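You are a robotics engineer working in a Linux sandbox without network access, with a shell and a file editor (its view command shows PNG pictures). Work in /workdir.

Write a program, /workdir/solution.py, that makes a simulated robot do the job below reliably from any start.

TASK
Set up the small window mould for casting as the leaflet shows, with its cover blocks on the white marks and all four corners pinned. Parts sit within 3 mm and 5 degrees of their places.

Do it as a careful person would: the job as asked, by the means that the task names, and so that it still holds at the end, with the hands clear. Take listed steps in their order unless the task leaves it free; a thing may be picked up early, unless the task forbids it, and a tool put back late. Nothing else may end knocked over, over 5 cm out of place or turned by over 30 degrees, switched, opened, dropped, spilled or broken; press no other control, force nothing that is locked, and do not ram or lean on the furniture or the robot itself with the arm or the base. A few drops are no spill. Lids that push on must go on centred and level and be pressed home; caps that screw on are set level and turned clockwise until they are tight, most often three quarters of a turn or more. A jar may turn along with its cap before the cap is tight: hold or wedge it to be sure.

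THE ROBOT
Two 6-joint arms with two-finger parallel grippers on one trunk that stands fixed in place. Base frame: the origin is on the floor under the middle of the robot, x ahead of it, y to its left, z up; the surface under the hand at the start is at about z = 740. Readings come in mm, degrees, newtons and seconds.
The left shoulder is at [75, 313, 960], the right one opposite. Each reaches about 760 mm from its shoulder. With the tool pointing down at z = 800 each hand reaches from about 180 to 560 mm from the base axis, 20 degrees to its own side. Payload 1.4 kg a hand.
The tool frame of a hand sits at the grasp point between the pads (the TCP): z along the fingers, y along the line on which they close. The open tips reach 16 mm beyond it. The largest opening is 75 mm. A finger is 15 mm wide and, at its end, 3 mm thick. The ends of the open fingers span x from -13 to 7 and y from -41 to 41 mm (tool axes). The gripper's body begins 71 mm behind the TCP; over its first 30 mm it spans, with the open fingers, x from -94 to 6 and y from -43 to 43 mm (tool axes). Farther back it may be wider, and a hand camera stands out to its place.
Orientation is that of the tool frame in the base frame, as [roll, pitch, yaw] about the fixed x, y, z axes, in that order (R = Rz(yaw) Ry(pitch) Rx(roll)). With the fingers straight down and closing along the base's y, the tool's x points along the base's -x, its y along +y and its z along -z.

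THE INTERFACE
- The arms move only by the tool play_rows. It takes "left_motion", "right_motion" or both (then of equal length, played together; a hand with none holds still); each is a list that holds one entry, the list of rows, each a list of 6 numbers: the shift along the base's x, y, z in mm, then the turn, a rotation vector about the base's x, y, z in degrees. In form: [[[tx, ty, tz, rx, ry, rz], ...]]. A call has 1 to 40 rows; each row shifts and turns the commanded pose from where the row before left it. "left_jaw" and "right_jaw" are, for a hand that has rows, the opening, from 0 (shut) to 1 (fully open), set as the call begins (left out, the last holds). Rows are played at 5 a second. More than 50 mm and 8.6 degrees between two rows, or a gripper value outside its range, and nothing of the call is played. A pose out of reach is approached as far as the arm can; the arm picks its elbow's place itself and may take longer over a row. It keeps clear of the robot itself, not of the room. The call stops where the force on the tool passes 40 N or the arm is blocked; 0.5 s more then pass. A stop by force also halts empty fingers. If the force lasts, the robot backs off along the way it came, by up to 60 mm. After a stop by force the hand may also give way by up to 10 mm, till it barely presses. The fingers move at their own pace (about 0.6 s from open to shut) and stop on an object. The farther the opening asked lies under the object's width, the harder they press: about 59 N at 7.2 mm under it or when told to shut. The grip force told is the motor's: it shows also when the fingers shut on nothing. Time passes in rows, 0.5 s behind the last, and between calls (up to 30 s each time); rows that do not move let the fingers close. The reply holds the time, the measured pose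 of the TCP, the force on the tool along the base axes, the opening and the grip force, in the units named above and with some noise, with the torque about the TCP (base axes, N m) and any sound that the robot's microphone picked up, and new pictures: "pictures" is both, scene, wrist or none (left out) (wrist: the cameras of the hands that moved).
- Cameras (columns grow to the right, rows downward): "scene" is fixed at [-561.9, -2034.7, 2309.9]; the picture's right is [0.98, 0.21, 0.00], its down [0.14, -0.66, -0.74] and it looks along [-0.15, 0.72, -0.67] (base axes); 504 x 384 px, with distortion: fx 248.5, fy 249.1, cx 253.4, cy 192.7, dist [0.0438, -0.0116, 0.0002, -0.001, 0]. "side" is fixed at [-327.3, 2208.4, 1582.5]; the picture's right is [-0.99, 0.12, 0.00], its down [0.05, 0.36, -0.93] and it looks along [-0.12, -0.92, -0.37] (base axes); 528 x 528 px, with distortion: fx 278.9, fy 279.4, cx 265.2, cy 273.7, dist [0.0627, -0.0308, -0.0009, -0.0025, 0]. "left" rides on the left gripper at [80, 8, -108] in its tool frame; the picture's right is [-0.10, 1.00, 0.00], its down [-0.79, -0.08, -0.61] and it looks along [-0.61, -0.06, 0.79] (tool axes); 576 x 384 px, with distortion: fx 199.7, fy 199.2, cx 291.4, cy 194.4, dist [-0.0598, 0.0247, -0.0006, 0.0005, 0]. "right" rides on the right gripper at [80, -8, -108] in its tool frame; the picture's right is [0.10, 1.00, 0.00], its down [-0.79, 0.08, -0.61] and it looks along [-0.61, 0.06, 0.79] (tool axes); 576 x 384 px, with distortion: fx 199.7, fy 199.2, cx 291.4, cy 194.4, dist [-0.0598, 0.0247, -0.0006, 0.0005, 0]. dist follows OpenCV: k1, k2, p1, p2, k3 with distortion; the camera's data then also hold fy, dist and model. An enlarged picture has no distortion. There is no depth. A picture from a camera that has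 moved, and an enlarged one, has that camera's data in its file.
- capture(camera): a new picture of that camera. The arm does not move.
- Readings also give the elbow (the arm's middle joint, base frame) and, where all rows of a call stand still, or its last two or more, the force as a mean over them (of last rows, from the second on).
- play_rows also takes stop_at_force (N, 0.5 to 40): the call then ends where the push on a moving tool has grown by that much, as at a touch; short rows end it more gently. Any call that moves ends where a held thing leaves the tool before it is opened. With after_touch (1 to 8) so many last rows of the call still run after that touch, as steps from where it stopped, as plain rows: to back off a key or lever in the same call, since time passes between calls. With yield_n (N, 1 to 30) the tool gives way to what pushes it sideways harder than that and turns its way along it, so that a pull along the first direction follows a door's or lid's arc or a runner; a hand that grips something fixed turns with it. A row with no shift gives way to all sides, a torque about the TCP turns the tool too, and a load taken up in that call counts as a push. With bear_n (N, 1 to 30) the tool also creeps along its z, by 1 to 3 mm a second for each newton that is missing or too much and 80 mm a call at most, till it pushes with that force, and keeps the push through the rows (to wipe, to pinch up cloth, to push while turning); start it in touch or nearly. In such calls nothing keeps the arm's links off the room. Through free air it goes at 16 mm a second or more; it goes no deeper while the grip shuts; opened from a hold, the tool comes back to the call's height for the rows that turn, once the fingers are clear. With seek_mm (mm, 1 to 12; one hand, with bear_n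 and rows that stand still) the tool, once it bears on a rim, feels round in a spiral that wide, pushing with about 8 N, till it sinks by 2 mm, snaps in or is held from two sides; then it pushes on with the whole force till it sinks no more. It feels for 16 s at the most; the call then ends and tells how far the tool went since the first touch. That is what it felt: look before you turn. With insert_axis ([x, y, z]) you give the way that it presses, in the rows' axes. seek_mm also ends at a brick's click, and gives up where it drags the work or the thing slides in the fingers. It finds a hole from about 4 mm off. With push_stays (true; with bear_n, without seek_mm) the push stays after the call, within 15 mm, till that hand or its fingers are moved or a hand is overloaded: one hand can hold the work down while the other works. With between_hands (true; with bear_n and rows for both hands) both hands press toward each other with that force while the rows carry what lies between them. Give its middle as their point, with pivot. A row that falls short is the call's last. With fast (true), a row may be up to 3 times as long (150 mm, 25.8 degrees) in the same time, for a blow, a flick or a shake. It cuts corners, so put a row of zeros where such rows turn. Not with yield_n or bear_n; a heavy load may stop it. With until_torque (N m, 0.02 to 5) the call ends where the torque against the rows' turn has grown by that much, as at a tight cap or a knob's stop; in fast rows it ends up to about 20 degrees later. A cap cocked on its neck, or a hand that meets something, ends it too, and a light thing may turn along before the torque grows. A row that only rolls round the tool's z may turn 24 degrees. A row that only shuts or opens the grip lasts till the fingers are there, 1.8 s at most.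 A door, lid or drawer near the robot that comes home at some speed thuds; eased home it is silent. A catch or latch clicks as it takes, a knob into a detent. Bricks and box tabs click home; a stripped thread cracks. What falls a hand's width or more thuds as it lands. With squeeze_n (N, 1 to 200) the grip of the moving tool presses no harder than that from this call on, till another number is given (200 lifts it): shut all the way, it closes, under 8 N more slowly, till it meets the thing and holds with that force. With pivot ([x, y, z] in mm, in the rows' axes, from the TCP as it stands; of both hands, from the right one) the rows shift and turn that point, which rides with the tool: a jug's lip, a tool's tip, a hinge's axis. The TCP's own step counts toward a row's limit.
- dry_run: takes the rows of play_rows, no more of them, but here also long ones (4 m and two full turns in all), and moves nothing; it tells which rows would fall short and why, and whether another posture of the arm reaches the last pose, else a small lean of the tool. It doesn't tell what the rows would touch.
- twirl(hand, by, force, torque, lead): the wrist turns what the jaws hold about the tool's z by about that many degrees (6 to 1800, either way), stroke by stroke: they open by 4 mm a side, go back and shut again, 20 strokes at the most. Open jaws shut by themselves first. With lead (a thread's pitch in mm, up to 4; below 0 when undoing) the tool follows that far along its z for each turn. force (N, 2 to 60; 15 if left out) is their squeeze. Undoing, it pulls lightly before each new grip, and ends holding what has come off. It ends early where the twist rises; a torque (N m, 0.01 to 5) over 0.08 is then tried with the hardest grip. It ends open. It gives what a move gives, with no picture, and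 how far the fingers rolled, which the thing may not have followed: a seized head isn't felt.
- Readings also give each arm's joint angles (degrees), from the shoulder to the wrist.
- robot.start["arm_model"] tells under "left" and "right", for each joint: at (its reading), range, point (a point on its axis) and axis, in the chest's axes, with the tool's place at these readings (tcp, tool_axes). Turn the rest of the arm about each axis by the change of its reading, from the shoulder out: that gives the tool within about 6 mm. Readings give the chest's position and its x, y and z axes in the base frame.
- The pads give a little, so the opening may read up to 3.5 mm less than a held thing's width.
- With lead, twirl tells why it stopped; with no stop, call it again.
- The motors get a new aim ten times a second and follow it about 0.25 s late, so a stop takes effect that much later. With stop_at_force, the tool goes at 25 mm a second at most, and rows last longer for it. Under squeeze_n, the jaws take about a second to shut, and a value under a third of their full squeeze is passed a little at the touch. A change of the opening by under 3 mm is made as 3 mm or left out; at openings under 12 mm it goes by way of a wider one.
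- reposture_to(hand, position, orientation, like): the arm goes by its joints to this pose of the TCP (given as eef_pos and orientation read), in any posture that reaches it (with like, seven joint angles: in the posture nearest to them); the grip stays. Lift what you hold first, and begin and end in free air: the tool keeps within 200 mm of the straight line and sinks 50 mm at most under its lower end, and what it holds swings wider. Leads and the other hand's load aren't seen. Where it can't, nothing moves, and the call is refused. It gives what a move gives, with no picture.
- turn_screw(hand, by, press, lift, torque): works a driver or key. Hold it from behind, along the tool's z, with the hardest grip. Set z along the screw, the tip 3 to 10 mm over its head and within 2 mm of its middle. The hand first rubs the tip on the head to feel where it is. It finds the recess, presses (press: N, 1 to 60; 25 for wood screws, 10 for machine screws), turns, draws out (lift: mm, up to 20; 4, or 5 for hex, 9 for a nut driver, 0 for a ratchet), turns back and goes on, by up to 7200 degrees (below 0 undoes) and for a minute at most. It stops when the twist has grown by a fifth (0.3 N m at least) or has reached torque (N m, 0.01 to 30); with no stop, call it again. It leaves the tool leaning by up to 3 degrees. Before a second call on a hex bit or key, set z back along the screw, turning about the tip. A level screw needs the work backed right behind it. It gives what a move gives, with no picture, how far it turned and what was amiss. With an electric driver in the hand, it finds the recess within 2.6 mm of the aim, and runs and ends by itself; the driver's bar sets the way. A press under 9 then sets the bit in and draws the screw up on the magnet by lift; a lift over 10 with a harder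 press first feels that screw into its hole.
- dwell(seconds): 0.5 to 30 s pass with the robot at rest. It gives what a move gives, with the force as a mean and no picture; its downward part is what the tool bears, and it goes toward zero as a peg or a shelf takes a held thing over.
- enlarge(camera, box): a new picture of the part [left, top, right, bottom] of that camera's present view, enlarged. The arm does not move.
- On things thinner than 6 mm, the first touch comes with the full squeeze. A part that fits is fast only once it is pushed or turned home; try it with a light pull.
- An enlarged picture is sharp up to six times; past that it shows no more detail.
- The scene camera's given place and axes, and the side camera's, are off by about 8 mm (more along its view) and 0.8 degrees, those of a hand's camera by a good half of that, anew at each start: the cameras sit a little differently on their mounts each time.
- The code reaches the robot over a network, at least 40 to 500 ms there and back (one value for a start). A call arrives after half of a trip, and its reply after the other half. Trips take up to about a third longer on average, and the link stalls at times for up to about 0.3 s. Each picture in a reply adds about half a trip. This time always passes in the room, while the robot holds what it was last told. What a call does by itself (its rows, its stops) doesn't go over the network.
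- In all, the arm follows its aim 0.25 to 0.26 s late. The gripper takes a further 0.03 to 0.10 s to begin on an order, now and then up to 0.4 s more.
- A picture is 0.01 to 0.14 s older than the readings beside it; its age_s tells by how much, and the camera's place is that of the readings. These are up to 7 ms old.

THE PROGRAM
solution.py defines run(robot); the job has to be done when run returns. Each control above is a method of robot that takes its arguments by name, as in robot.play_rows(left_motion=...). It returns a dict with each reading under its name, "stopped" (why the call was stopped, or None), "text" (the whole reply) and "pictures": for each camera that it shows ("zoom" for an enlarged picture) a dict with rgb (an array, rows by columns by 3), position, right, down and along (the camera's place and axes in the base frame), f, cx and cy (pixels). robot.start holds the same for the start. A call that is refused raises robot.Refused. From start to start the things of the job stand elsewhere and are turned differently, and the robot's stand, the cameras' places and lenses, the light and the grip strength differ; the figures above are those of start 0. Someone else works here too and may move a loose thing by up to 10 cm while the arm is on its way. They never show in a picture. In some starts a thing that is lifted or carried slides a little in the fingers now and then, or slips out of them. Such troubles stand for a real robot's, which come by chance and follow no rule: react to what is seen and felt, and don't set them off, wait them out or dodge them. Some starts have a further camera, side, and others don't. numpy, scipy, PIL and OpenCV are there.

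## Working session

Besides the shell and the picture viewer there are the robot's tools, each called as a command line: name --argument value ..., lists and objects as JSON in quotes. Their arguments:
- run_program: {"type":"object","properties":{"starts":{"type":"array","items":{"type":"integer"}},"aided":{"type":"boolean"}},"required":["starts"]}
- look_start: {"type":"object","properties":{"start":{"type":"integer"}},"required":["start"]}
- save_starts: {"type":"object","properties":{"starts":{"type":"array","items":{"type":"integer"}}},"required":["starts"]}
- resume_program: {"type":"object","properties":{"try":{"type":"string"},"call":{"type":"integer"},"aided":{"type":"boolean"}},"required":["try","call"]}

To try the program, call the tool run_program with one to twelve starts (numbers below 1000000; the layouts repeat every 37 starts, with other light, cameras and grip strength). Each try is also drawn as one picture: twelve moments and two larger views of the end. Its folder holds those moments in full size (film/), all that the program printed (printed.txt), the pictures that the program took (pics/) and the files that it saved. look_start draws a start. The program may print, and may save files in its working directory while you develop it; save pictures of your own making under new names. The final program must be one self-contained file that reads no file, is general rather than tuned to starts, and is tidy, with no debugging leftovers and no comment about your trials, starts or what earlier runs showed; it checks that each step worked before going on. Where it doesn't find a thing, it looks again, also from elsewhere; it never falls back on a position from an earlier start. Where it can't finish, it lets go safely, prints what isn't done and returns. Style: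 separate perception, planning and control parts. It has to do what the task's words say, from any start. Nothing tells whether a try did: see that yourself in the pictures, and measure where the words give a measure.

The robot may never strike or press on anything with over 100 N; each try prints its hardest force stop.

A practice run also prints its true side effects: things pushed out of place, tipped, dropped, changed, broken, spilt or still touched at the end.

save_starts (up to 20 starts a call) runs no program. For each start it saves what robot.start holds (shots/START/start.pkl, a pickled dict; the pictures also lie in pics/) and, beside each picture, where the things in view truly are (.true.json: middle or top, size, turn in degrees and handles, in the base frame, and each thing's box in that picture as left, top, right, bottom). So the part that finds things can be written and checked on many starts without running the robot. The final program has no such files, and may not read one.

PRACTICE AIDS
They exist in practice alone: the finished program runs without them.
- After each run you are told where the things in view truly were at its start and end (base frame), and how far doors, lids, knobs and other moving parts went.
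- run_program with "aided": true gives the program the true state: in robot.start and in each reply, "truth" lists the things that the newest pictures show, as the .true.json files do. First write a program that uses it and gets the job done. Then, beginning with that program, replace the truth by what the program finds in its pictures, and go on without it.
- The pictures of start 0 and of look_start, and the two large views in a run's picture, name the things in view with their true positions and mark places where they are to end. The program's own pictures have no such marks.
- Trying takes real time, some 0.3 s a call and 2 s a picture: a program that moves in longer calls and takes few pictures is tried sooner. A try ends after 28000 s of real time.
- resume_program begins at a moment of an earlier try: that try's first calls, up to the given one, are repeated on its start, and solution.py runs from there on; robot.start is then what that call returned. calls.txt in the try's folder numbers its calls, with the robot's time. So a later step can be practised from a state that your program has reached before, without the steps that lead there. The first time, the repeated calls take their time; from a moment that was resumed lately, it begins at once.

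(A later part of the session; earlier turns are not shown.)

```bash
cd /workdir; cat src/d_arm.py src/e_edges.py
```

```text
# ============================================================================ the arm's model

LINKS = (((60, -300, 960), 2), ((20, 0, 0), 1), ((0, 0, 264), 1), ((-60, 0, 245), 1), ((0, 0, 74), 0), ((0, 0, 0), 1))
FLANGE = frame(rot('x', -90), (44, 166.3, 0))
LIMITS = np.array([(-145, 170), (-85, 115), (25, 172), (-86, 86), (4, 176), (-116, 116)], float)
LINK_MASSES = ((1, 1.47, (0, 0, 132)), (2, 1.0, (-55, 0, 122)), (3, 0.47, (-20, 0, 55)), (4, 0.4, (0, 0, 0)),
               (5, 0.9, (4, 76, 0)))
MIRROR = np.outer([1, -1, 1, 1], [1, -1, 1, 1])
SIDES = ('left', 'right')
PARKED = np.array([-55, 5, 105, 70, 90, 0.0])


def link_frames(q):
    """The frames of the right arm's six links for joint angles q (any leading dimensions)."""
    cos, sin = np.cos(np.radians(q)), np.sin(np.radians(q))
    T, frames = np.eye(4), []
    for j, (place, axis) in enumerate(LINKS):
        A = np.tile(frame(p=place), q.shape[:-1] + (1, 1))
        a, b = (axis + 1) % 3, (axis + 2) % 3
        A[..., a, a], A[..., b, b], A[..., b, a], A[..., a, b] = cos[..., j], cos[..., j], sin[..., j], -sin[..., j]
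        T = T @ A
        frames.append(T)
    return frames


def sided(side, T):
    """The left arm is the mirror image of the right one."""
    return T * MIRROR if side == 'left' else T


def forward(side, q):
    return sided(side, link_frames(q)[-1] @ FLANGE)


def backward(side, T):
    """Joint angles, elbow up, for tool poses; NaN where the arm is too short."""
    T = sided(side, T)
    wrist = T[..., :3, 3] - 44 * T[..., :3, 0] - 166.3 * T[..., :3, 2] - LINKS[0][0]
    q1 = np.arctan2(wrist[..., 1], wrist[..., 0])
    (xx, xy, xz), (zx, zy, zz) = ((np.cos(q1) * v[..., 0] + np.sin(q1) * v[..., 1],
                                   np.cos(q1) * v[..., 1] - np.sin(q1) * v[..., 0], v[..., 2])
                                  for v in (T[..., 0], T[..., 2]))
    q5 = np.arccos(np.clip(zy, -1, 1))
    pitch = np.arctan2(zx, zz) % (2 * np.pi)
    q6 = np.arctan2(np.sin(q5) * xy - np.cos(q5) * (np.sin(pitch) * xx + np.cos(pitch) * xz),
                    np.cos(pitch) * xx - np.sin(pitch) * xz)
    out = np.hypot(wrist[..., 0], wrist[..., 1]) - 20 - 74 * np.sin(pitch)
    up = wrist[..., 2] - 74 * np.cos(pitch)
    upper, fore = 264, np.hypot(60, 245)
    bend = (out ** 2 + up ** 2 - upper ** 2 - fore ** 2) / (2 * upper * fore)
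    bend = np.where(np.abs(bend) < 1, np.arccos(np.clip(bend, -1, 1)), np.nan)
    q2 = np.arctan2(out, up) - np.arctan2(fore * np.sin(bend), upper + fore * np.cos(bend))
    q3 = bend + np.arctan2(60, 245)
    return np.degrees(np.stack([q1, q2, q3, pitch - q2 - q3, q5, q6], -1))


def slack(q):
    """How many degrees the joints are from their nearest limit; very negative if out of reach."""
    return np.nan_to_num(np.minimum(q - LIMITS[:, 0], LIMITS[:, 1] - q), nan=-99).min(-1)


def gravity_torques(q, masses):
    """N m on each joint from masses given as (link, kg, place on that link)."""
    frames = link_frames(q)
    torques = np.zeros(q.shape)
    for link, mass, place in masses:
        centre = frames[link][..., :3, :] @ np.r_[place, 1.0]
        for j in range(1, link + 1):
            arm, axis = centre - frames[j][..., :3, 3], frames[j][..., :3, LINKS[j][1]]
            torques[..., j] += 0.00981 * mass * (axis[..., 1] * arm[..., 0] - axis[..., 0] * arm[..., 1])
    return torques


class ArmModel:
    """Where an arm's tool and camera truly are in the mould's frame, learnt from pictures of the mould.

    The unknowns: the shoulder's place, each joint's zero, flex under torque and gain, the camera's seat.
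    """

    MEAN = np.r_[0, 0, -2.5, 0, -0.85, 0, 0, 0.8, 0, 0, 0, 0, 0, 0.03, 0.03, 0.38, 0.5, 0.3, -0.1, 0.1, 0, 0, -0.1, 0, np.zeros(6)]
    SPREAD = np.r_[30, 30, 5, 0.4, 0.5, 5, 0.3, 0.6, 1.0, 2.8, 2.2, 4.5, 0.01, 0.06, 0.1, 0.3, 0.5, 0.5,
                   0.15, 0.35, 0.25, 0.35, 0.3, 0.12, 3.5, 3.5, 5.5, 0.35, 0.4, 0.45]
    PLAY = np.array([0.08, 0.05, 0.05, 0.1, 0.15, 0.15])
    MID_ANGLES, MID_TORQUES = np.array([0, 40, 80, 50, 90, 0]), np.array([0, 9, 6, 0.3, 0, 0])

    def __init__(self, side, camera_seat):
        self.side, self.nominal_seat = side, camera_seat
        self.shoulder = sided(side, frame(p=LINKS[0][0]))
        self.robot_place = np.eye(4)
        self.x, self.cov = self.MEAN.copy(), np.diag(self.SPREAD ** 2)
        self.sightings = []

    def _stand(self, x):
        return self.robot_place @ self.shoulder @ twist(x[:6]) @ inv(self.shoulder)

    def _bend(self, q, x, load):
        torques = gravity_torques(q, LINK_MASSES) + load - self.MID_TORQUES
        return x[6:12] + x[12:18] * torques + x[18:24] * (q - self.MID_ANGLES) / 50

    @property
    def stand(self):
        """The robot's base frame in the mould's frame."""
        return self._stand(self.x)

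    @property
    def seat(self):
        """The camera's pose in the tool's frame."""
        return self.nominal_seat @ twist(self.x[24:])

    def anchor(self):
        """A point in the middle of the workspace, where the readings err the least: as read, and in the world."""
        read = sided(self.side, frame(np.diag([-1.0, 1, -1]), (440, -300, 880)))
        return read[:3, 3], self.tool(backward(self.side, read))[:3, 3]

    def tool(self, q, load=0.0, x=None):
        x = self.x if x is None else x
        return self._stand(x) @ forward(self.side, q + self._bend(q, x, load))

    def camera(self, q, load=0.0, x=None):
        x = self.x if x is None else x
        return self.tool(q, load, x) @ self.nominal_seat @ twist(x[24:])

    def joints(self, T, load=0.0):
        """The joint readings at which the tool truly has pose T."""
        true = backward(self.side, inv(self.stand) @ T)
        return true - self._bend(true - self._bend(true, self.x, load), self.x, load)

    def _slopes(self, q, load):
        back = inv(self.camera(q, load))
        return np.stack([untwist(back @ self.camera(q, load, self.x + 0.01 * d)) / 0.01 for d in np.eye(len(self.x))], -1)

    def _play(self, q):
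        back = inv(self.camera(q))
        J = untwist(back @ self.camera(q + np.diag(self.PLAY)))
        return J.T @ J + np.diag([0.2, 0.2, 0.2, 0.04, 0.04, 0.04]) ** 2

    def camera_spread(self, q):
        """Covariance of the camera's pose, as a twist in its own frame."""
        J = self._slopes(q, 0.0)
        return J @ self.cov @ J.T + self._play(q)

    def learn(self, q, load, camera, cov):
        """Takes in a camera pose that was measured against the mould."""
        root = inv(np.linalg.cholesky(cov + self._play(q)))
        self.sightings.append((q, load + np.zeros(6), camera, root))
        self.refit()

    def refit(self):
        qs, loads, cameras, roots = (np.array(column) for column in zip(*self.sightings))
        for _ in range(4 if len(qs) < 6 else 2):
            miss = (roots @ untwist(inv(self.camera(qs, loads)) @ cameras)[..., None])[..., 0]
            weight = np.ones(len(qs)) if len(qs) < 6 else 1 / np.sqrt(1 + np.minimum((miss ** 2).sum(1), 400) / 20)
            J = (weight[:, None, None] * (roots @ self._slopes(qs, loads))).reshape(-1, len(self.x))
            self.cov = inv(J.T @ J + np.diag(self.SPREAD ** -2))
            pull = (self.MEAN - self.x) / self.SPREAD ** 2
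            self.x = self.x + self.cov @ (J.T @ (weight[:, None] * miss).ravel() + pull)


# ============================================================================ perception: pictures and edges

def camera_pose(picture):
    U, _, V = np.linalg.svd(np.c_[picture['right'], picture['down'], picture['along']])
    return frame(U @ V, picture['position'])


class View:
    """One picture with its lens. Poses of things are given in the camera's frame."""

    def __init__(self, picture):
        self.stated = camera_pose(picture)
        self.rgb = np.ascontiguousarray(picture['rgb'])
        self.image = self.rgb.astype(np.float32)
        self.height, self.width = self.rgb.shape[:2]
        self.focal = np.array([picture['f'], picture.get('fy') or picture['f']], float)
        self.centre = np.array([picture['cx'], picture['cy']], float)
        dist = picture.get('dist')
        self.dist = np.zeros(5) if dist is None else np.asarray(dist, float)

    def project(self, points):
        z = np.maximum(points[..., 2], 1e-3)
        x, y = np.clip(points[..., 0] / z, -3, 3), np.clip(points[..., 1] / z, -3, 3)
        k1, k2, p1, p2, k3 = self.dist
        r2 = x * x + y * y
        s = 1 + r2 * (k1 + r2 * (k2 + r2 * k3))
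        u = x * s + 2 * p1 * x * y + p2 * (r2 + 2 * x * x)
        v = y * s + p1 * (r2 + 2 * y * y) + 2 * p2 * x * y
        return np.stack([u, v], -1) * self.focal + self.centre

    def rays(self, pixels):
        raw = (np.asarray(pixels, float).reshape(-1, 1, 2) - self.centre) / self.focal
        xy = cv2.undistortPointsIter(raw, np.eye(3), self.dist, None, None, (3, 30, 1e-8))[:, 0]
        return unit(np.c_[xy, np.ones(len(xy))])

    def shows(self, points, border=3):
        u = self.project(points)
        return ((points[..., 2] > 15) & (u[..., 0] > border) & (u[..., 0] < self.width - 1 - border)
                & (u[..., 1] > border) & (u[..., 1] < self.height - 1 - border))

    def colours(self, pixels):
        pixels = np.asarray(pixels, np.float32)
        grid = pixels.reshape(-1, pixels.shape[-2], 2) if pixels.ndim > 2 else pixels[None]
        found = cv2.remap(self.image, grid[..., 0], grid[..., 1], cv2.INTER_LINEAR, borderMode=cv2.BORDER_REPLICATE)
        return found.reshape(pixels.shape[:-1] + (3,))


class Sight:
    """A shape as one view should show it.

    pose(x) is the shape's pose in the camera's frame for the unknowns x; blockers are
    (shape, pose in the camera's frame, margin) of whatever may hide it.
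    """

    def __init__(self, view, shape, pose, blockers=(), only=None, gap=3.0):
        self.view, self.shape, self.pose, self.blockers, self.only, self.gap = view, shape, pose, blockers, only, gap

    def choose(self, x):
        """Picks the edge points that are in sight, a few pixels apart."""
        shape, view, T = self.shape, self.view, self.pose(x)
        eye = inv(T)[:3, 3]
        to_eye = eye - shape.points
        front1, front2 = (to_eye * shape.face1).sum(1) > 0, (to_eye * shape.face2).sum(1) > 0
        keep = shape.drawn | np.where(shape.smooth, front1 != front2, front1 | front2)
        if self.only is not None:
            keep &= self.only(shape.points)
        index = np.flatnonzero(keep)
        points = carry(T, shape.points[index])
        along = view.project(points + 0.1 * shape.tangents[index] @ T[:3, :3].T) - view.project(points)
        keep = view.shows(points) & (shape.lot[index] < 10 * norm(along, axis=1) * shape.length[index] / self.gap)
        keep[keep] = ~shape.hides(eye, shape.points[index[keep]])
        for other, place, margin in self.blockers:
            back = inv(place)
            keep[keep] = ~other.hides(back[:3, 3], carry(back, points[keep]), margin)
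        self.index, self.along = index[keep], unit(along[keep])
        self.normal = self.along[:, ::-1] * (1, -1)
        self.pixels = view.project(points[keep])
        return len(self.index)

    def offsets(self, x):
        """How far the chosen points move across their edges, in pixels, with the unknowns x."""
        moved = self.view.project(carry(self.pose(x), self.shape.points[self.index]))
        return ((moved - self.pixels) * self.normal).sum(1)

    def scan(self, reach):
        """Sharp edges within reach pixels to either side of each point: strength and exact offset."""
        s = np.arange(-reach - 3, reach + 4, dtype=float)
        line = self.pixels[:, None] + s[None, :, None] * self.normal[:, None]
        profile = sum(self.view.colours(line + k * self.along[:, None]) for k in (-2, -1, 0, 1, 2)) / 5
        slope = norm(profile[:, 2:] - profile[:, :-2], axis=2) / 2
        left, middle, right = slope[:, 1:-3], slope[:, 2:-2], slope[:, 3:-1]
        sharp = middle - 0.7 * np.minimum(slope[:, :-4], slope[:, 4:]) - 0.8
        inside = ((line[:, 3:-3] > 1) & (line[:, 3:-3] < (self.view.width - 2, self.view.height - 2))).all(2)
        peak = (middle > left) & (middle >= right) & (sharp > 0) & inside
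        strength = np.where(peak, sharp ** 2 / (sharp ** 2 + 9), 0)
        exact = s[3:-3] + 0.5 * (left - right) / np.minimum(left - 2 * middle + right, -1e-6)
        return strength, np.where(peak, exact, 1e3)


class Fit:
    """The unknowns that lay the shapes' edges on the pictures' edges, under a Gaussian prior.

    support is the share of the edge points that were found. score tells rival poses apart; in it
    the edges along a slender thing count little, since they fit wherever it lies along them.
    """

    EDGE_NOISE = 0.9

    def __init__(self, sights, spread, start=None, search=True, max_reach=40):
        spread = np.asarray(spread, float)
        self.root = np.diag(spread) if spread.ndim == 1 else np.linalg.cholesky(spread)
        self.sights, self.count, self.support, self.score = sights, 0, 0.0, 0.0
        self.origin = np.zeros(len(self.root)) if start is None else np.asarray(start, float)
        self.z, self.data = np.zeros(len(self.root)), np.zeros((len(self.root),) * 2)
        if search and self._linearise():
            self._search(max_reach)
        for width in (1.6, 1.0, 0.7):
            if self._linearise():
                self._refine(width)
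        self.x = self.origin + self.root @ self.z
        self.information = inv(self.root).T @ self.data @ inv(self.root)
        self.cov = self.root @ inv(self.data + np.eye(len(self.z))) @ self.root.T

    def _linearise(self):
        x = self.origin + self.root @ self.z
        self.seen = [sight for sight in self.sights if sight.choose(x)]
        if self.seen:
            self.jacobian = np.vstack([np.stack([sight.offsets(x + 0.01 * column) / 0.01 for column in self.root.T], 1)
                                       for sight in self.seen])
        return bool(self.seen)

    def _scan(self, reach):
        found = [sight.scan(reach) for sight in self.seen]
        return np.vstack([f[0] for f in found]), np.vstack([f[1] for f in found])

    def _search(self, max_reach):
        """Annealed random search over the prior, on the edge profiles."""
        spread = np.percentile(norm(self.jacobian, axis=1), 85)
        reach = int(np.clip(3 * spread + 2, 4, max_reach))
        strength = self._scan(reach)[0]
        rng = np.random.default_rng(0)
        rows = rng.permutation(len(strength))[:500]
        strength, J = strength[rows], self.jacobian[rows]
        metric = J.T @ J / len(J)
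        best, radius = np.zeros((1, len(self.z))), 3 * spread + 1
        blur = max(spread / 3, 0.9)
        while True:
            taps = np.arange(-int(3 * blur), int(3 * blur) + 1)
            near = ndimage.grey_dilation(np.log(strength + 1e-3), structure=-0.5 * (taps[None] / blur) ** 2)
            table = np.pad(np.exp(near), ((0, 0), (1, 1))).astype(np.float32)
            scatter = np.linalg.cholesky(inv(np.eye(len(self.z)) + metric / radius ** 2))
            trials = best[rng.integers(len(best), size=2500)] + rng.normal(size=(2500, len(self.z))) @ scatter.T
            trials = np.vstack([best, trials])
            column = np.clip(np.rint(trials @ J.T).astype(int) + reach + 1, 0, 2 * reach + 2)
            score = table[np.arange(len(J)), column].mean(1) - 0.002 * (trials ** 2).sum(1)
            best = trials[np.argsort(-score)[:40]]
            if radius < 0.5:
                break
            radius, blur = min(radius / 2, blur), max(blur / 1.7, 0.9)
        self.z = best[0]

    def _refine(self, width):
        strength, exact = self._scan(4)
        J, rows, moved = self.jacobian, np.arange(len(exact)), np.zeros(len(self.z))
        for _ in range(6):
            miss = exact - (J @ moved)[:, None]
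            weight = strength * np.exp(-0.5 * (miss / width) ** 2)
            pick = weight.argmax(1)
            weight, miss = weight[rows, pick], np.clip(miss[rows, pick], -9, 9)
            self.data = J.T @ (J * weight[:, None]) / self.EDGE_NOISE ** 2
            pull = J.T @ (weight * miss) / self.EDGE_NOISE ** 2 - self.z - moved
            moved = moved + np.linalg.solve(self.data + np.eye(len(moved)), pull)
        self.z = self.z + moved
        lengthwise = np.concatenate([sight.shape.lengthwise[sight.index] for sight in self.seen])
        self.count, self.support = len(weight), np.mean(weight > 0.3)
        self.score = np.where(lengthwise, 0.1 * np.minimum(weight - 0.3, 0), np.minimum(weight, 0.7) - 0.25).sum()
```

```bash
cd /workdir; cat src/f_shots.py src/g_chart.py
```

```text
# ============================================================================ perception: the mould and single things

def finger_shape(sign):
    inner = [(7, 0, 16), (-8, 0, 16), (-89, 0, -46), (-89, 0, -60), (7, 0, -60)]
    outer = [(7, 3, 16), (-8, 3, 16), (7, 24, -46), (7, 24, -60), (-89, 24, -46), (-89, 24, -60)]
    return Shape([np.array(inner + outer, float) * (1, sign, 1)], spacing=50)


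FINGERS = {sign: finger_shape(sign) for sign in (1, -1)}
PALM = Shape([box(-150, 8, -80, 80, -170, -52)], spacing=200)


def adjoint(T):
    """Carries a small twist from the frame T into the frame that T is given in."""
    R = T[:3, :3]
    return np.block([[R, np.radians(np.cross(T[:3, 3], R.T).T)], [np.zeros((3, 3)), R]])


class Shot:
    """The pictures that a hand's camera took from one place, and that place (camera) with its covariance."""

    def __init__(self, pictures, camera, cov, seat, opening):
        self.views, self.camera, self.cov = [View(picture) for picture in pictures], camera, cov
        self.fixed, self.wood, self.hands = False, None, []
        self.add_hand(inv(seat), opening)

    def add_hand(self, tool, opening):
        """Takes note of a hand in the picture; tool is its pose in the camera's frame."""
        self.hands += [(PALM, tool, 0)] + [(FINGERS[s], tool @ shift(y=s * opening / 2), 1.2) for s in (1, -1)]

    def blockers(self, things, skip=None):
        """(shape, pose in the camera's frame, margin) of the hands and the things."""
        back = inv(self.camera)
        return self.hands + [(t.kind.shape, back @ t.pose, 0.0 if t.kind is MOULD else 0.7) for t in things if t is not skip]

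    def sights(self, shape, pose, blockers, **options):
        """One Sight of the shape for each picture; pose(x) is in the camera's frame."""
        found = []
        for view in self.views:
            turn = inv(view.stated) @ self.views[0].stated
            found.append(Sight(view, shape, lambda x, turn=turn: turn @ pose(x),
                               [(other, turn @ place, margin) for other, place, margin in blockers], **options))
        return found

    def shows(self, points, things=(), skip=None):
        """Which of the world's points are in the picture and not hidden."""
        local = carry(inv(self.camera), points)
        seen = self.views[0].shows(local)
        for shape, place, margin in self.blockers(things, skip):
            back = inv(place)
            seen[seen] = ~shape.hides(back[:3, 3], carry(back, local[seen]), margin)
        return seen

    def tones(self):
        """For each pixel the logarithms of red over green, of blue over green and of green."""
        red, green, blue = np.log(cv2.GaussianBlur(self.views[0].image, (0, 0), 0.7) + 4).transpose(2, 0, 1)
        return np.dstack([red - green, blue - green, green])

    def unmasked(self):
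        """1 where a pixel is clear of the hand."""
        view = self.views[0]
        pixels = np.mgrid[4:view.height:8, 4:view.width:8][::-1].reshape(2, -1).T
        far, clear = 1000 * view.rays(pixels), np.ones(len(pixels), bool)
        for shape, place, margin in self.blockers(()):
            clear &= ~shape.hides(inv(place)[:3, 3], carry(inv(place), far), margin + 2)
        return cv2.resize(clear.reshape(view.height // 8, -1).astype(np.float32), (view.width, view.height)) ** 4

    def tint(self, colour):
        """How much each pixel has a kind's colour, 0 to 1; without a colour, how much it is like bare wood."""
        red, blue, light = (self.tones - self.wood).astype(np.float32).transpose(2, 0, 1)
        saturation = np.hypot(red, blue)
        if colour is None:
            return np.clip(2.5 - saturation / 0.035, 0, 1) * np.clip(4 + light / 0.2, 0, 1)
        hue, width, least, most = colour
        tint = np.clip(2 - np.abs(wrap(np.degrees(np.arctan2(blue, red)) - hue)) / width, 0, 1)
        tint *= np.clip(1.3 * (saturation / least - 1), 0, 1) * np.clip(6 - 5 * saturation / most, 0, 1)
        return tint * np.clip(3 + light / 0.25, 0, 1) if least < 0.06 else tint

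    def on_level(self, pixels, z):
        rays = self.views[0].rays(pixels) @ self.camera[:3, :3].T
        return self.camera[:3, 3] + rays * ((z - self.camera[2, 3]) / np.minimum(rays[:, 2:], -1e-3))


def white_marks(shot, level):
    """Places on the level of small white patches on a dark ground, the likeliest first."""
    white = cv2.GaussianBlur(shot.views[0].image.min(2), (0, 0), 0.8)
    ground = cv2.medianBlur(white.astype(np.uint8), 41).astype(np.float32)
    count, labels, stats, centres = cv2.connectedComponentsWithStats(((white > 1.45 * ground + 10) & (white > 110)).astype(np.uint8))
    found = []
    for i in (i for i in range(1, count) if stats[i, 4] >= 12):
        p = shot.on_level(centres[i] + np.array([(0, 0), (1, 0), (0, 1)]), level)
        area = stats[i, 4] * norm(np.cross(p[1] - p[0], p[2] - p[0]))
        patch = (labels == i).astype(np.uint8)
        rim = cv2.dilate(patch, np.ones((13, 13))) > cv2.dilate(patch, np.ones((5, 5)))
        dark = np.percentile(white[rim], 80) / np.percentile(white[patch > 0], 70)
        if 150 < area < 1500 and dark < 0.68 and norm(p[0, :2] - shot.camera[:2, 3]) < 700:
            found.append((min(area, 700) * (1 - dark), p[0, :2]))
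    return [place for _, place in sorted(found, key=lambda mark: -mark[0])]


def find_mould(shot):
    """The mould's pose, from pairs of white marks checked by its edges, or None."""
    marks, guesses = white_marks(shot, 0.0)[:5], []
    for (a, b), (i, j) in itertools.product(itertools.combinations(marks, 2), itertools.permutations(range(4), 2)):
        span = MARKS[j] - MARKS[i]
        if i < 2 and abs(norm(b - a) / norm(span) - 1) < 0.13:
            yaw = np.degrees(np.arctan2(*(b - a)[::-1]) - np.arctan2(*span[::-1]))
            pose = flat(*((a + b) / 2 - rot('z', yaw)[:2, :2] @ (MARKS[i] + MARKS[j]) / 2), 0, wrap(yaw, 180))
            places = carry(pose, np.c_[MARKS, np.zeros(4)])[:, :2]
            guesses.append((sum(max(0, 1 - norm(places - mark, axis=1).min() / 35) for mark in marks), pose))
    for _, pose in sorted(guesses, key=lambda guess: -guess[0])[:8]:
        for spread in ([8, 8, 10, 2.5, 2.5, 3], [3, 3, 4, 1, 1, 1]):
            seen = inv(shot.camera) @ pose
            fit = Fit(shot.sights(MOULD.shape, lambda x: seen @ twist(x), shot.hands, gap=4), spread)
            pose = pose @ twist(fit.x)
        if fit.support > 0.62 and fit.count > 150:
            return pose
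    return None


def fix_camera(shot, things, widen=2.0):
    """Measures the camera's place against the mould and the parts that are in it. Tells whether that worked."""
    marks = [t for t in things if t.kind is MOULD or t.goal is not None]
    cov = shot.cov * widen ** 2
    for _ in range(2 if np.sqrt(np.trace(cov[:3, :3])) > 12 else 1):
        back = inv(shot.camera)
        sights = [sight for t in marks for sight in shot.sights(
            t.kind.shape, lambda x, seen=back @ t.pose: inv(twist(x)) @ seen, shot.blockers(things, t), gap=4)]
        fit = Fit(sights, cov)
        if fit.count < 80 or fit.support < 0.45:
            return False
        shot.camera, shot.cov = shot.camera @ twist(fit.x), fit.cov
        cov = np.diag([2, 2, 2, 0.6, 0.6, 0.6]) ** 2
    return True


def nudged(pose, centre, x):
    """The pose, shifted and turned about the centre by a twist along the world's axes."""
    return shift(*centre) @ twist(x) @ shift(*-centre) @ pose


def is_standing_pin(thing):
    return thing.kind is PIN and lean_of(thing.pose) < 20


def spread_of(sigmas, axes=np.eye(3)):
    """The covariance of a twist along the world's axes, from standard deviations along other axes."""
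    root = np.kron(np.eye(2), axes) * (np.array(sigmas) + 0.01)
    return root @ root.T


def doubt(cov):
    """The standard deviation of a place, in the direction in which it is known worst."""
    return np.sqrt(np.linalg.eigvalsh(cov[:3, :3])[-1])


def fit_thing(shots, thing, things, cov):
    """The Fit of a twist about the thing's centre that lays it on the shots' edges."""
    pose, centre = thing.pose, thing.centre
    return Fit([sight for shot in shots for sight in shot.sights(
        thing.kind.shape, lambda x, back=inv(shot.camera): back @ nudged(pose, centre, x), shot.blockers(things, thing),
        gap=2.0 if thing.kind.small else 3.0)], cov)


def best_fit(shots, thing, things, cov, starts):
    """Gives the thing the pose that explains the edges best. Returns the Fit and the start that led there."""
    tried = []
    for thing.pose in starts:
        start = thing.pose
        for share in (1.0, 0.16):
            fit = fit_thing(shots, thing, things, share * cov)
            thing.pose = nudged(thing.pose, thing.centre, fit.x)
        tried.append((fit, start, thing.pose))
    fit, start, thing.pose = max(tried, key=lambda entry: entry[0].score)
    return fit, start


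def rival_poses(thing, slides=(0,), turned=True):
    """Poses that a rough sighting leaves open: slid along the thing's length, or turned where it rests."""
    kind, yaws = thing.kind, (0,)
    if turned and kind.small and not is_standing_pin(thing):
        yaws = range(0, 180 if kind is BLOCK else 360, 30)
    elif turned and len(kind.symmetries) == 1:
        yaws = (0, 180)
    return [nudged(thing.pose @ shift(slide), carry(thing.pose, kind.middle), (0, 0, 0, 0, 0, yaw))
            for slide in (slides if kind.shape.lengthwise.any() else (0,)) for yaw in yaws]


def measure(shot, thing, things, cov, starts=None):
    """Corrects the thing's pose, whose covariance is cov, and the camera's by the edges of one shot.

    What the picture shows of their relative pose is shared out by how uncertain each is.
    Returns the Fit and the thing's new covariance.
    """
    A = adjoint(shift(*-thing.centre) @ shot.camera)
    both = cov + A @ shot.cov @ A.T
    fit, start = best_fit([shot], thing, things, both, starts or [thing.pose])
    seen, centre, gain = thing.pose, carry(start, thing.kind.centre), cov @ inv(both)
    thing.pose = nudged(start, centre, gain @ np.r_[thing.centre - centre, step(start, seen)[3:]])
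    shot.camera = thing.pose @ inv(seen) @ shot.camera
    return fit, cov - gain @ cov + gain @ inv(inv(both) + fit.information) @ gain.T



# ============================================================================ perception: finding things on the bench

BENCH = np.array([(x, y, TABLE) for x in range(-200, 401, 30) for y in range(-630, 631, 30)], float)
OFF_MOULD = (np.abs(BENCH[:, 0]) > 160) | (np.abs(BENCH[:, 1]) > 195)
MOULD_FEATURES = np.array([(x, y, 0.0) for x in (-110, 0, 110) for y in (-130, 0, 130)])


def view_worth(cameras, points, screens):
    """How well each camera shows each point: 1 if near, from above and clear of the hand.

    screens are (shape, pose, margin) of what else may be in the way.
    """
    rays = points - cameras[:, None, :3, 3]
    local, distance = rays @ cameras[:, :3, :3], norm(rays, axis=2)
    x, y = np.moveaxis(local[..., :2] / np.maximum(local[..., 2:], 1), 2, 0)
    shown = (np.abs(x) < 1.35) & (y > -0.92) & (y < np.minimum(-0.18 + 1.1 * np.abs(x), 0.33))
    for shape, pose, margin in screens:
        local = carry(inv(pose), points)
        for row, eye in zip(shown, carry(inv(pose), cameras[:, :3, 3])):
            row[row] = ~shape.hides(eye, local[row], margin)
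    return shown * np.clip((560 - distance) / 200, 0, 1) * np.clip((-rays[..., 2] / distance - 0.45) / 0.3, 0, 1)


def wood_tones(shot, things):
    """The tones of the bench's top in this shot, or None if it shows little of it."""
    cells = BENCH[OFF_MOULD][shot.shows(BENCH[OFF_MOULD], things)]
    if len(cells) < 60:
        return None
    u, v = shot.views[0].project(carry(inv(shot.camera), cells)).round().astype(int).T
    return np.median(shot.tones[v, u], axis=0)


def look_up(grid, low, cell, places):
    cells = np.clip((places - low) / cell, 0, np.array(grid.shape) - 1).astype(int)
    return grid[cells[..., 0], cells[..., 1]]


class Chart:
    """Part of the bench from above, as several shots show it. Rows run along x, columns along y."""

    CELL, COARSE = 2.5, 8

    def __init__(self, shots, trunk, low=(-240, -660), high=(440, 660)):
        self.shots, self.trunk, self.low, self.layers = shots, trunk, np.array(low, float), {}
        self.size = np.ceil((np.array(high) - low) / self.CELL / self.COARSE).astype(int)

    def place(self, cell):
        return self.low + (np.asarray(cell) + 0.5) * self.CELL

    def bareness(self):
        """A function that tells which (x, y) places show the bench's bare wood."""
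        return functools.partial(look_up, self.layer(None, TABLE) > 0.3, self.low, self.CELL)

    def layer(self, colour, z):
        """At each cell of this height, the share of the views in which it has the colour."""
        if (colour, z) not in self.layers:
            grid = self.low + (np.indices(self.size).reshape(2, -1).T + 0.5) * self.CELL * self.COARSE
            points, size = np.c_[grid, np.full(len(grid), z)], tuple(self.size[::-1] * self.COARSE)
            total, weights = 0.0, 0.002
            for shot in self.shots:
                rays, view = points - shot.camera[:3, 3], shot.views[0]
                local, distance = rays @ shot.camera[:3, :3], norm(rays, axis=1)
                weight = np.clip((650 - distance) / 300, 0, 1) ** 2 * np.clip(-3 * rays[:, 2] / distance - 1, 0, 1)
                weight *= local[:, 2] > 0.42 * distance
                back = inv(self.trunk.pose)
                weight *= ~self.trunk.kind.shape.hides(carry(back, shot.camera[:3, 3]), carry(back, points), 12)
                if weight.any():
                    pixels = cv2.resize(view.project(local).reshape(*self.size, 2).astype(np.float32), size)
                    seen = cv2.remap(np.dstack([shot.tint(colour), shot.unmasked]), pixels, None, cv2.INTER_LINEAR)
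                    weight = cv2.resize(weight.reshape(self.size).astype(np.float32), size) * seen[..., 1] ** 2
                    total, weights = total + weight * seen[..., 0], weights + weight
            self.layers[colour, z] = (total / weights + np.zeros(size[::-1])).astype(np.float32)
        return self.layers[colour, z]

    def guesses(self, kind, rest, count):
        """The likeliest (score, pose) of a thing that rests so, from its colour inside its footprint and not around."""
        corners = carry(rest, kind.painted.corners)
        low, high = corners.min(0), corners.max(0)
        middle, reach = (low + high) / 2 * (1, 1, 0), int(norm(high[:2] - low[:2]) / 2 / self.CELL) + 6
        flat_grid = (np.indices((2 * reach + 1,) * 2).reshape(2, -1).T - reach) * self.CELL + middle[:2]
        stencils = []
        for z in [(low[2] + high[2]) / 2] if high[2] - low[2] < 19 else [low[2] + 1.5, high[2] - 1.5]:
            distance = kind.painted.distance(carry(inv(rest), np.c_[flat_grid, np.full(len(flat_grid), z)]))
            inside, around = distance < 0.8, (distance > 4) & (distance < 10)
            stencil = (inside / inside.sum() - 0.7 * around / around.sum()).reshape(2 * reach + 1, -1)
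            stencils.append((self.layer(kind.colour, round(z, 1)), stencil.astype(np.float32)))
        period = 360 if len(kind.symmetries) == 1 else 180
        yaws = np.linspace(0, period, max(int(period * reach / 100), 1) if kind.painted is kind.shape else 1, endpoint=False)
        best, best_yaw = np.zeros_like(stencils[0][0]), np.zeros_like(stencils[0][0])
        for yaw in yaws:
            turn = cv2.getRotationMatrix2D((reach, reach), yaw, 1)
            score = np.mean([cv2.filter2D(layer, -1, cv2.warpAffine(stencil, turn, stencil.shape), borderType=cv2.BORDER_CONSTANT)
                             for layer, stencil in stencils], axis=0)
            best_yaw[score > best], best = yaw, np.maximum(best, score)
        peaks = np.argwhere((best == ndimage.maximum_filter(best, 7)) & (best > 0.15))
        peaks = sorted(peaks, key=lambda cell: -best[tuple(cell)])[:count]
        return [(best[tuple(cell)], flat(*self.place(cell), 0, best_yaw[tuple(cell)]) @ shift(*-middle) @ rest) for cell in peaks]


def depth_into(thing, other):
    """How deep two things reach into each other, in mm; negative if they are apart."""
    if norm(thing.centre - other.centre) > thing.kind.radius + other.kind.radius + 30:
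        return -30.0
    return -min(b.kind.shape.distance(carry(inv(b.pose) @ a.pose, a.kind.outline)).min() for a, b in ((thing, other), (other, thing)))


def is_possible(thing, things):
    """Whether the thing can be where it seems to be, beside the things that are known."""
    x, y, _ = thing.centre
    if not (-215 < x < 430 and abs(y) < 655):
        return False
    if is_standing_pin(thing) and not any(t.kind is PIN_BLOCK and norm((t.centre - thing.centre)[:2]) < 45 for t in things):
        return False
    for other in things:
        if other.kind is thing.kind and norm((other.centre - thing.centre)[:2]) < 16:
            return False
        holder = other.kind is PIN_BLOCK and is_standing_pin(thing)
        if not holder and other.kind is not TRUNK and depth_into(thing, other) > (1.2 if other.kind in (LONG_WALL, SHORT_WALL, ROD) else 3.5):
            return False
    return True


def best_shots(shots, thing, things, count=3):
    points = carry(thing.pose, thing.kind.outline[::3])
    worth = [shot.shows(points, things, thing).mean() / max(norm(thing.centre - shot.camera[:3, 3]), 200) ** 2
             if shot.shows(points).any() else 0 for shot in shots]
    return [shots[i] for i in np.argsort(worth)[::-1][:count] if worth[i] > 0.25 * max(worth)]


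def find_things(chart, kind, things, count, rests):
    """Up to `count` further things of a kind: guessed from the chart, confirmed by their edges."""
    guesses = sorted((guess for rest in rests for guess in chart.guesses(kind, shift(z=TABLE) @ rest, 40)),
                     key=lambda guess: -guess[0])
    fixtures, found = [t for t in things if t.kind in (MOULD, BENCH_BACK, PIN_BLOCK, kind)], []
    guesses = [(score, Thing(kind, pose)) for score, pose in guesses if score > 0.25]
    for _, thing in guesses:
        if (np.abs(thing.centre[:2]) < (150, 185)).all():
            thing.pose = shift(z=-TABLE) @ thing.pose
    for score, thing in [guess for guess in guesses if is_possible(guess[1], fixtures)][:count + 3]:
        shots = best_shots(chart.shots, thing, things)
        if shots:
            cov = spread_of((2.5, 2.5, 0, 0, 0, 10) if kind.small else (5, 5, 0, 0, 0, 1))
            fit, _ = best_fit(shots, thing, things, cov, rival_poses(thing))
            if fit.count > 25 and fit.support > 0.35:
                found.append((fit.support + 0.5 * score, thing))
                thing.dev = (fit.support, score)
    accepted = []
    for merit, thing in sorted(found, key=lambda entry: -entry[0]):
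        if len(accepted) < count and merit > (0.9 if kind.small else 0.7) and is_possible(thing, things + accepted):
            accepted.append(thing)
    return accepted
```

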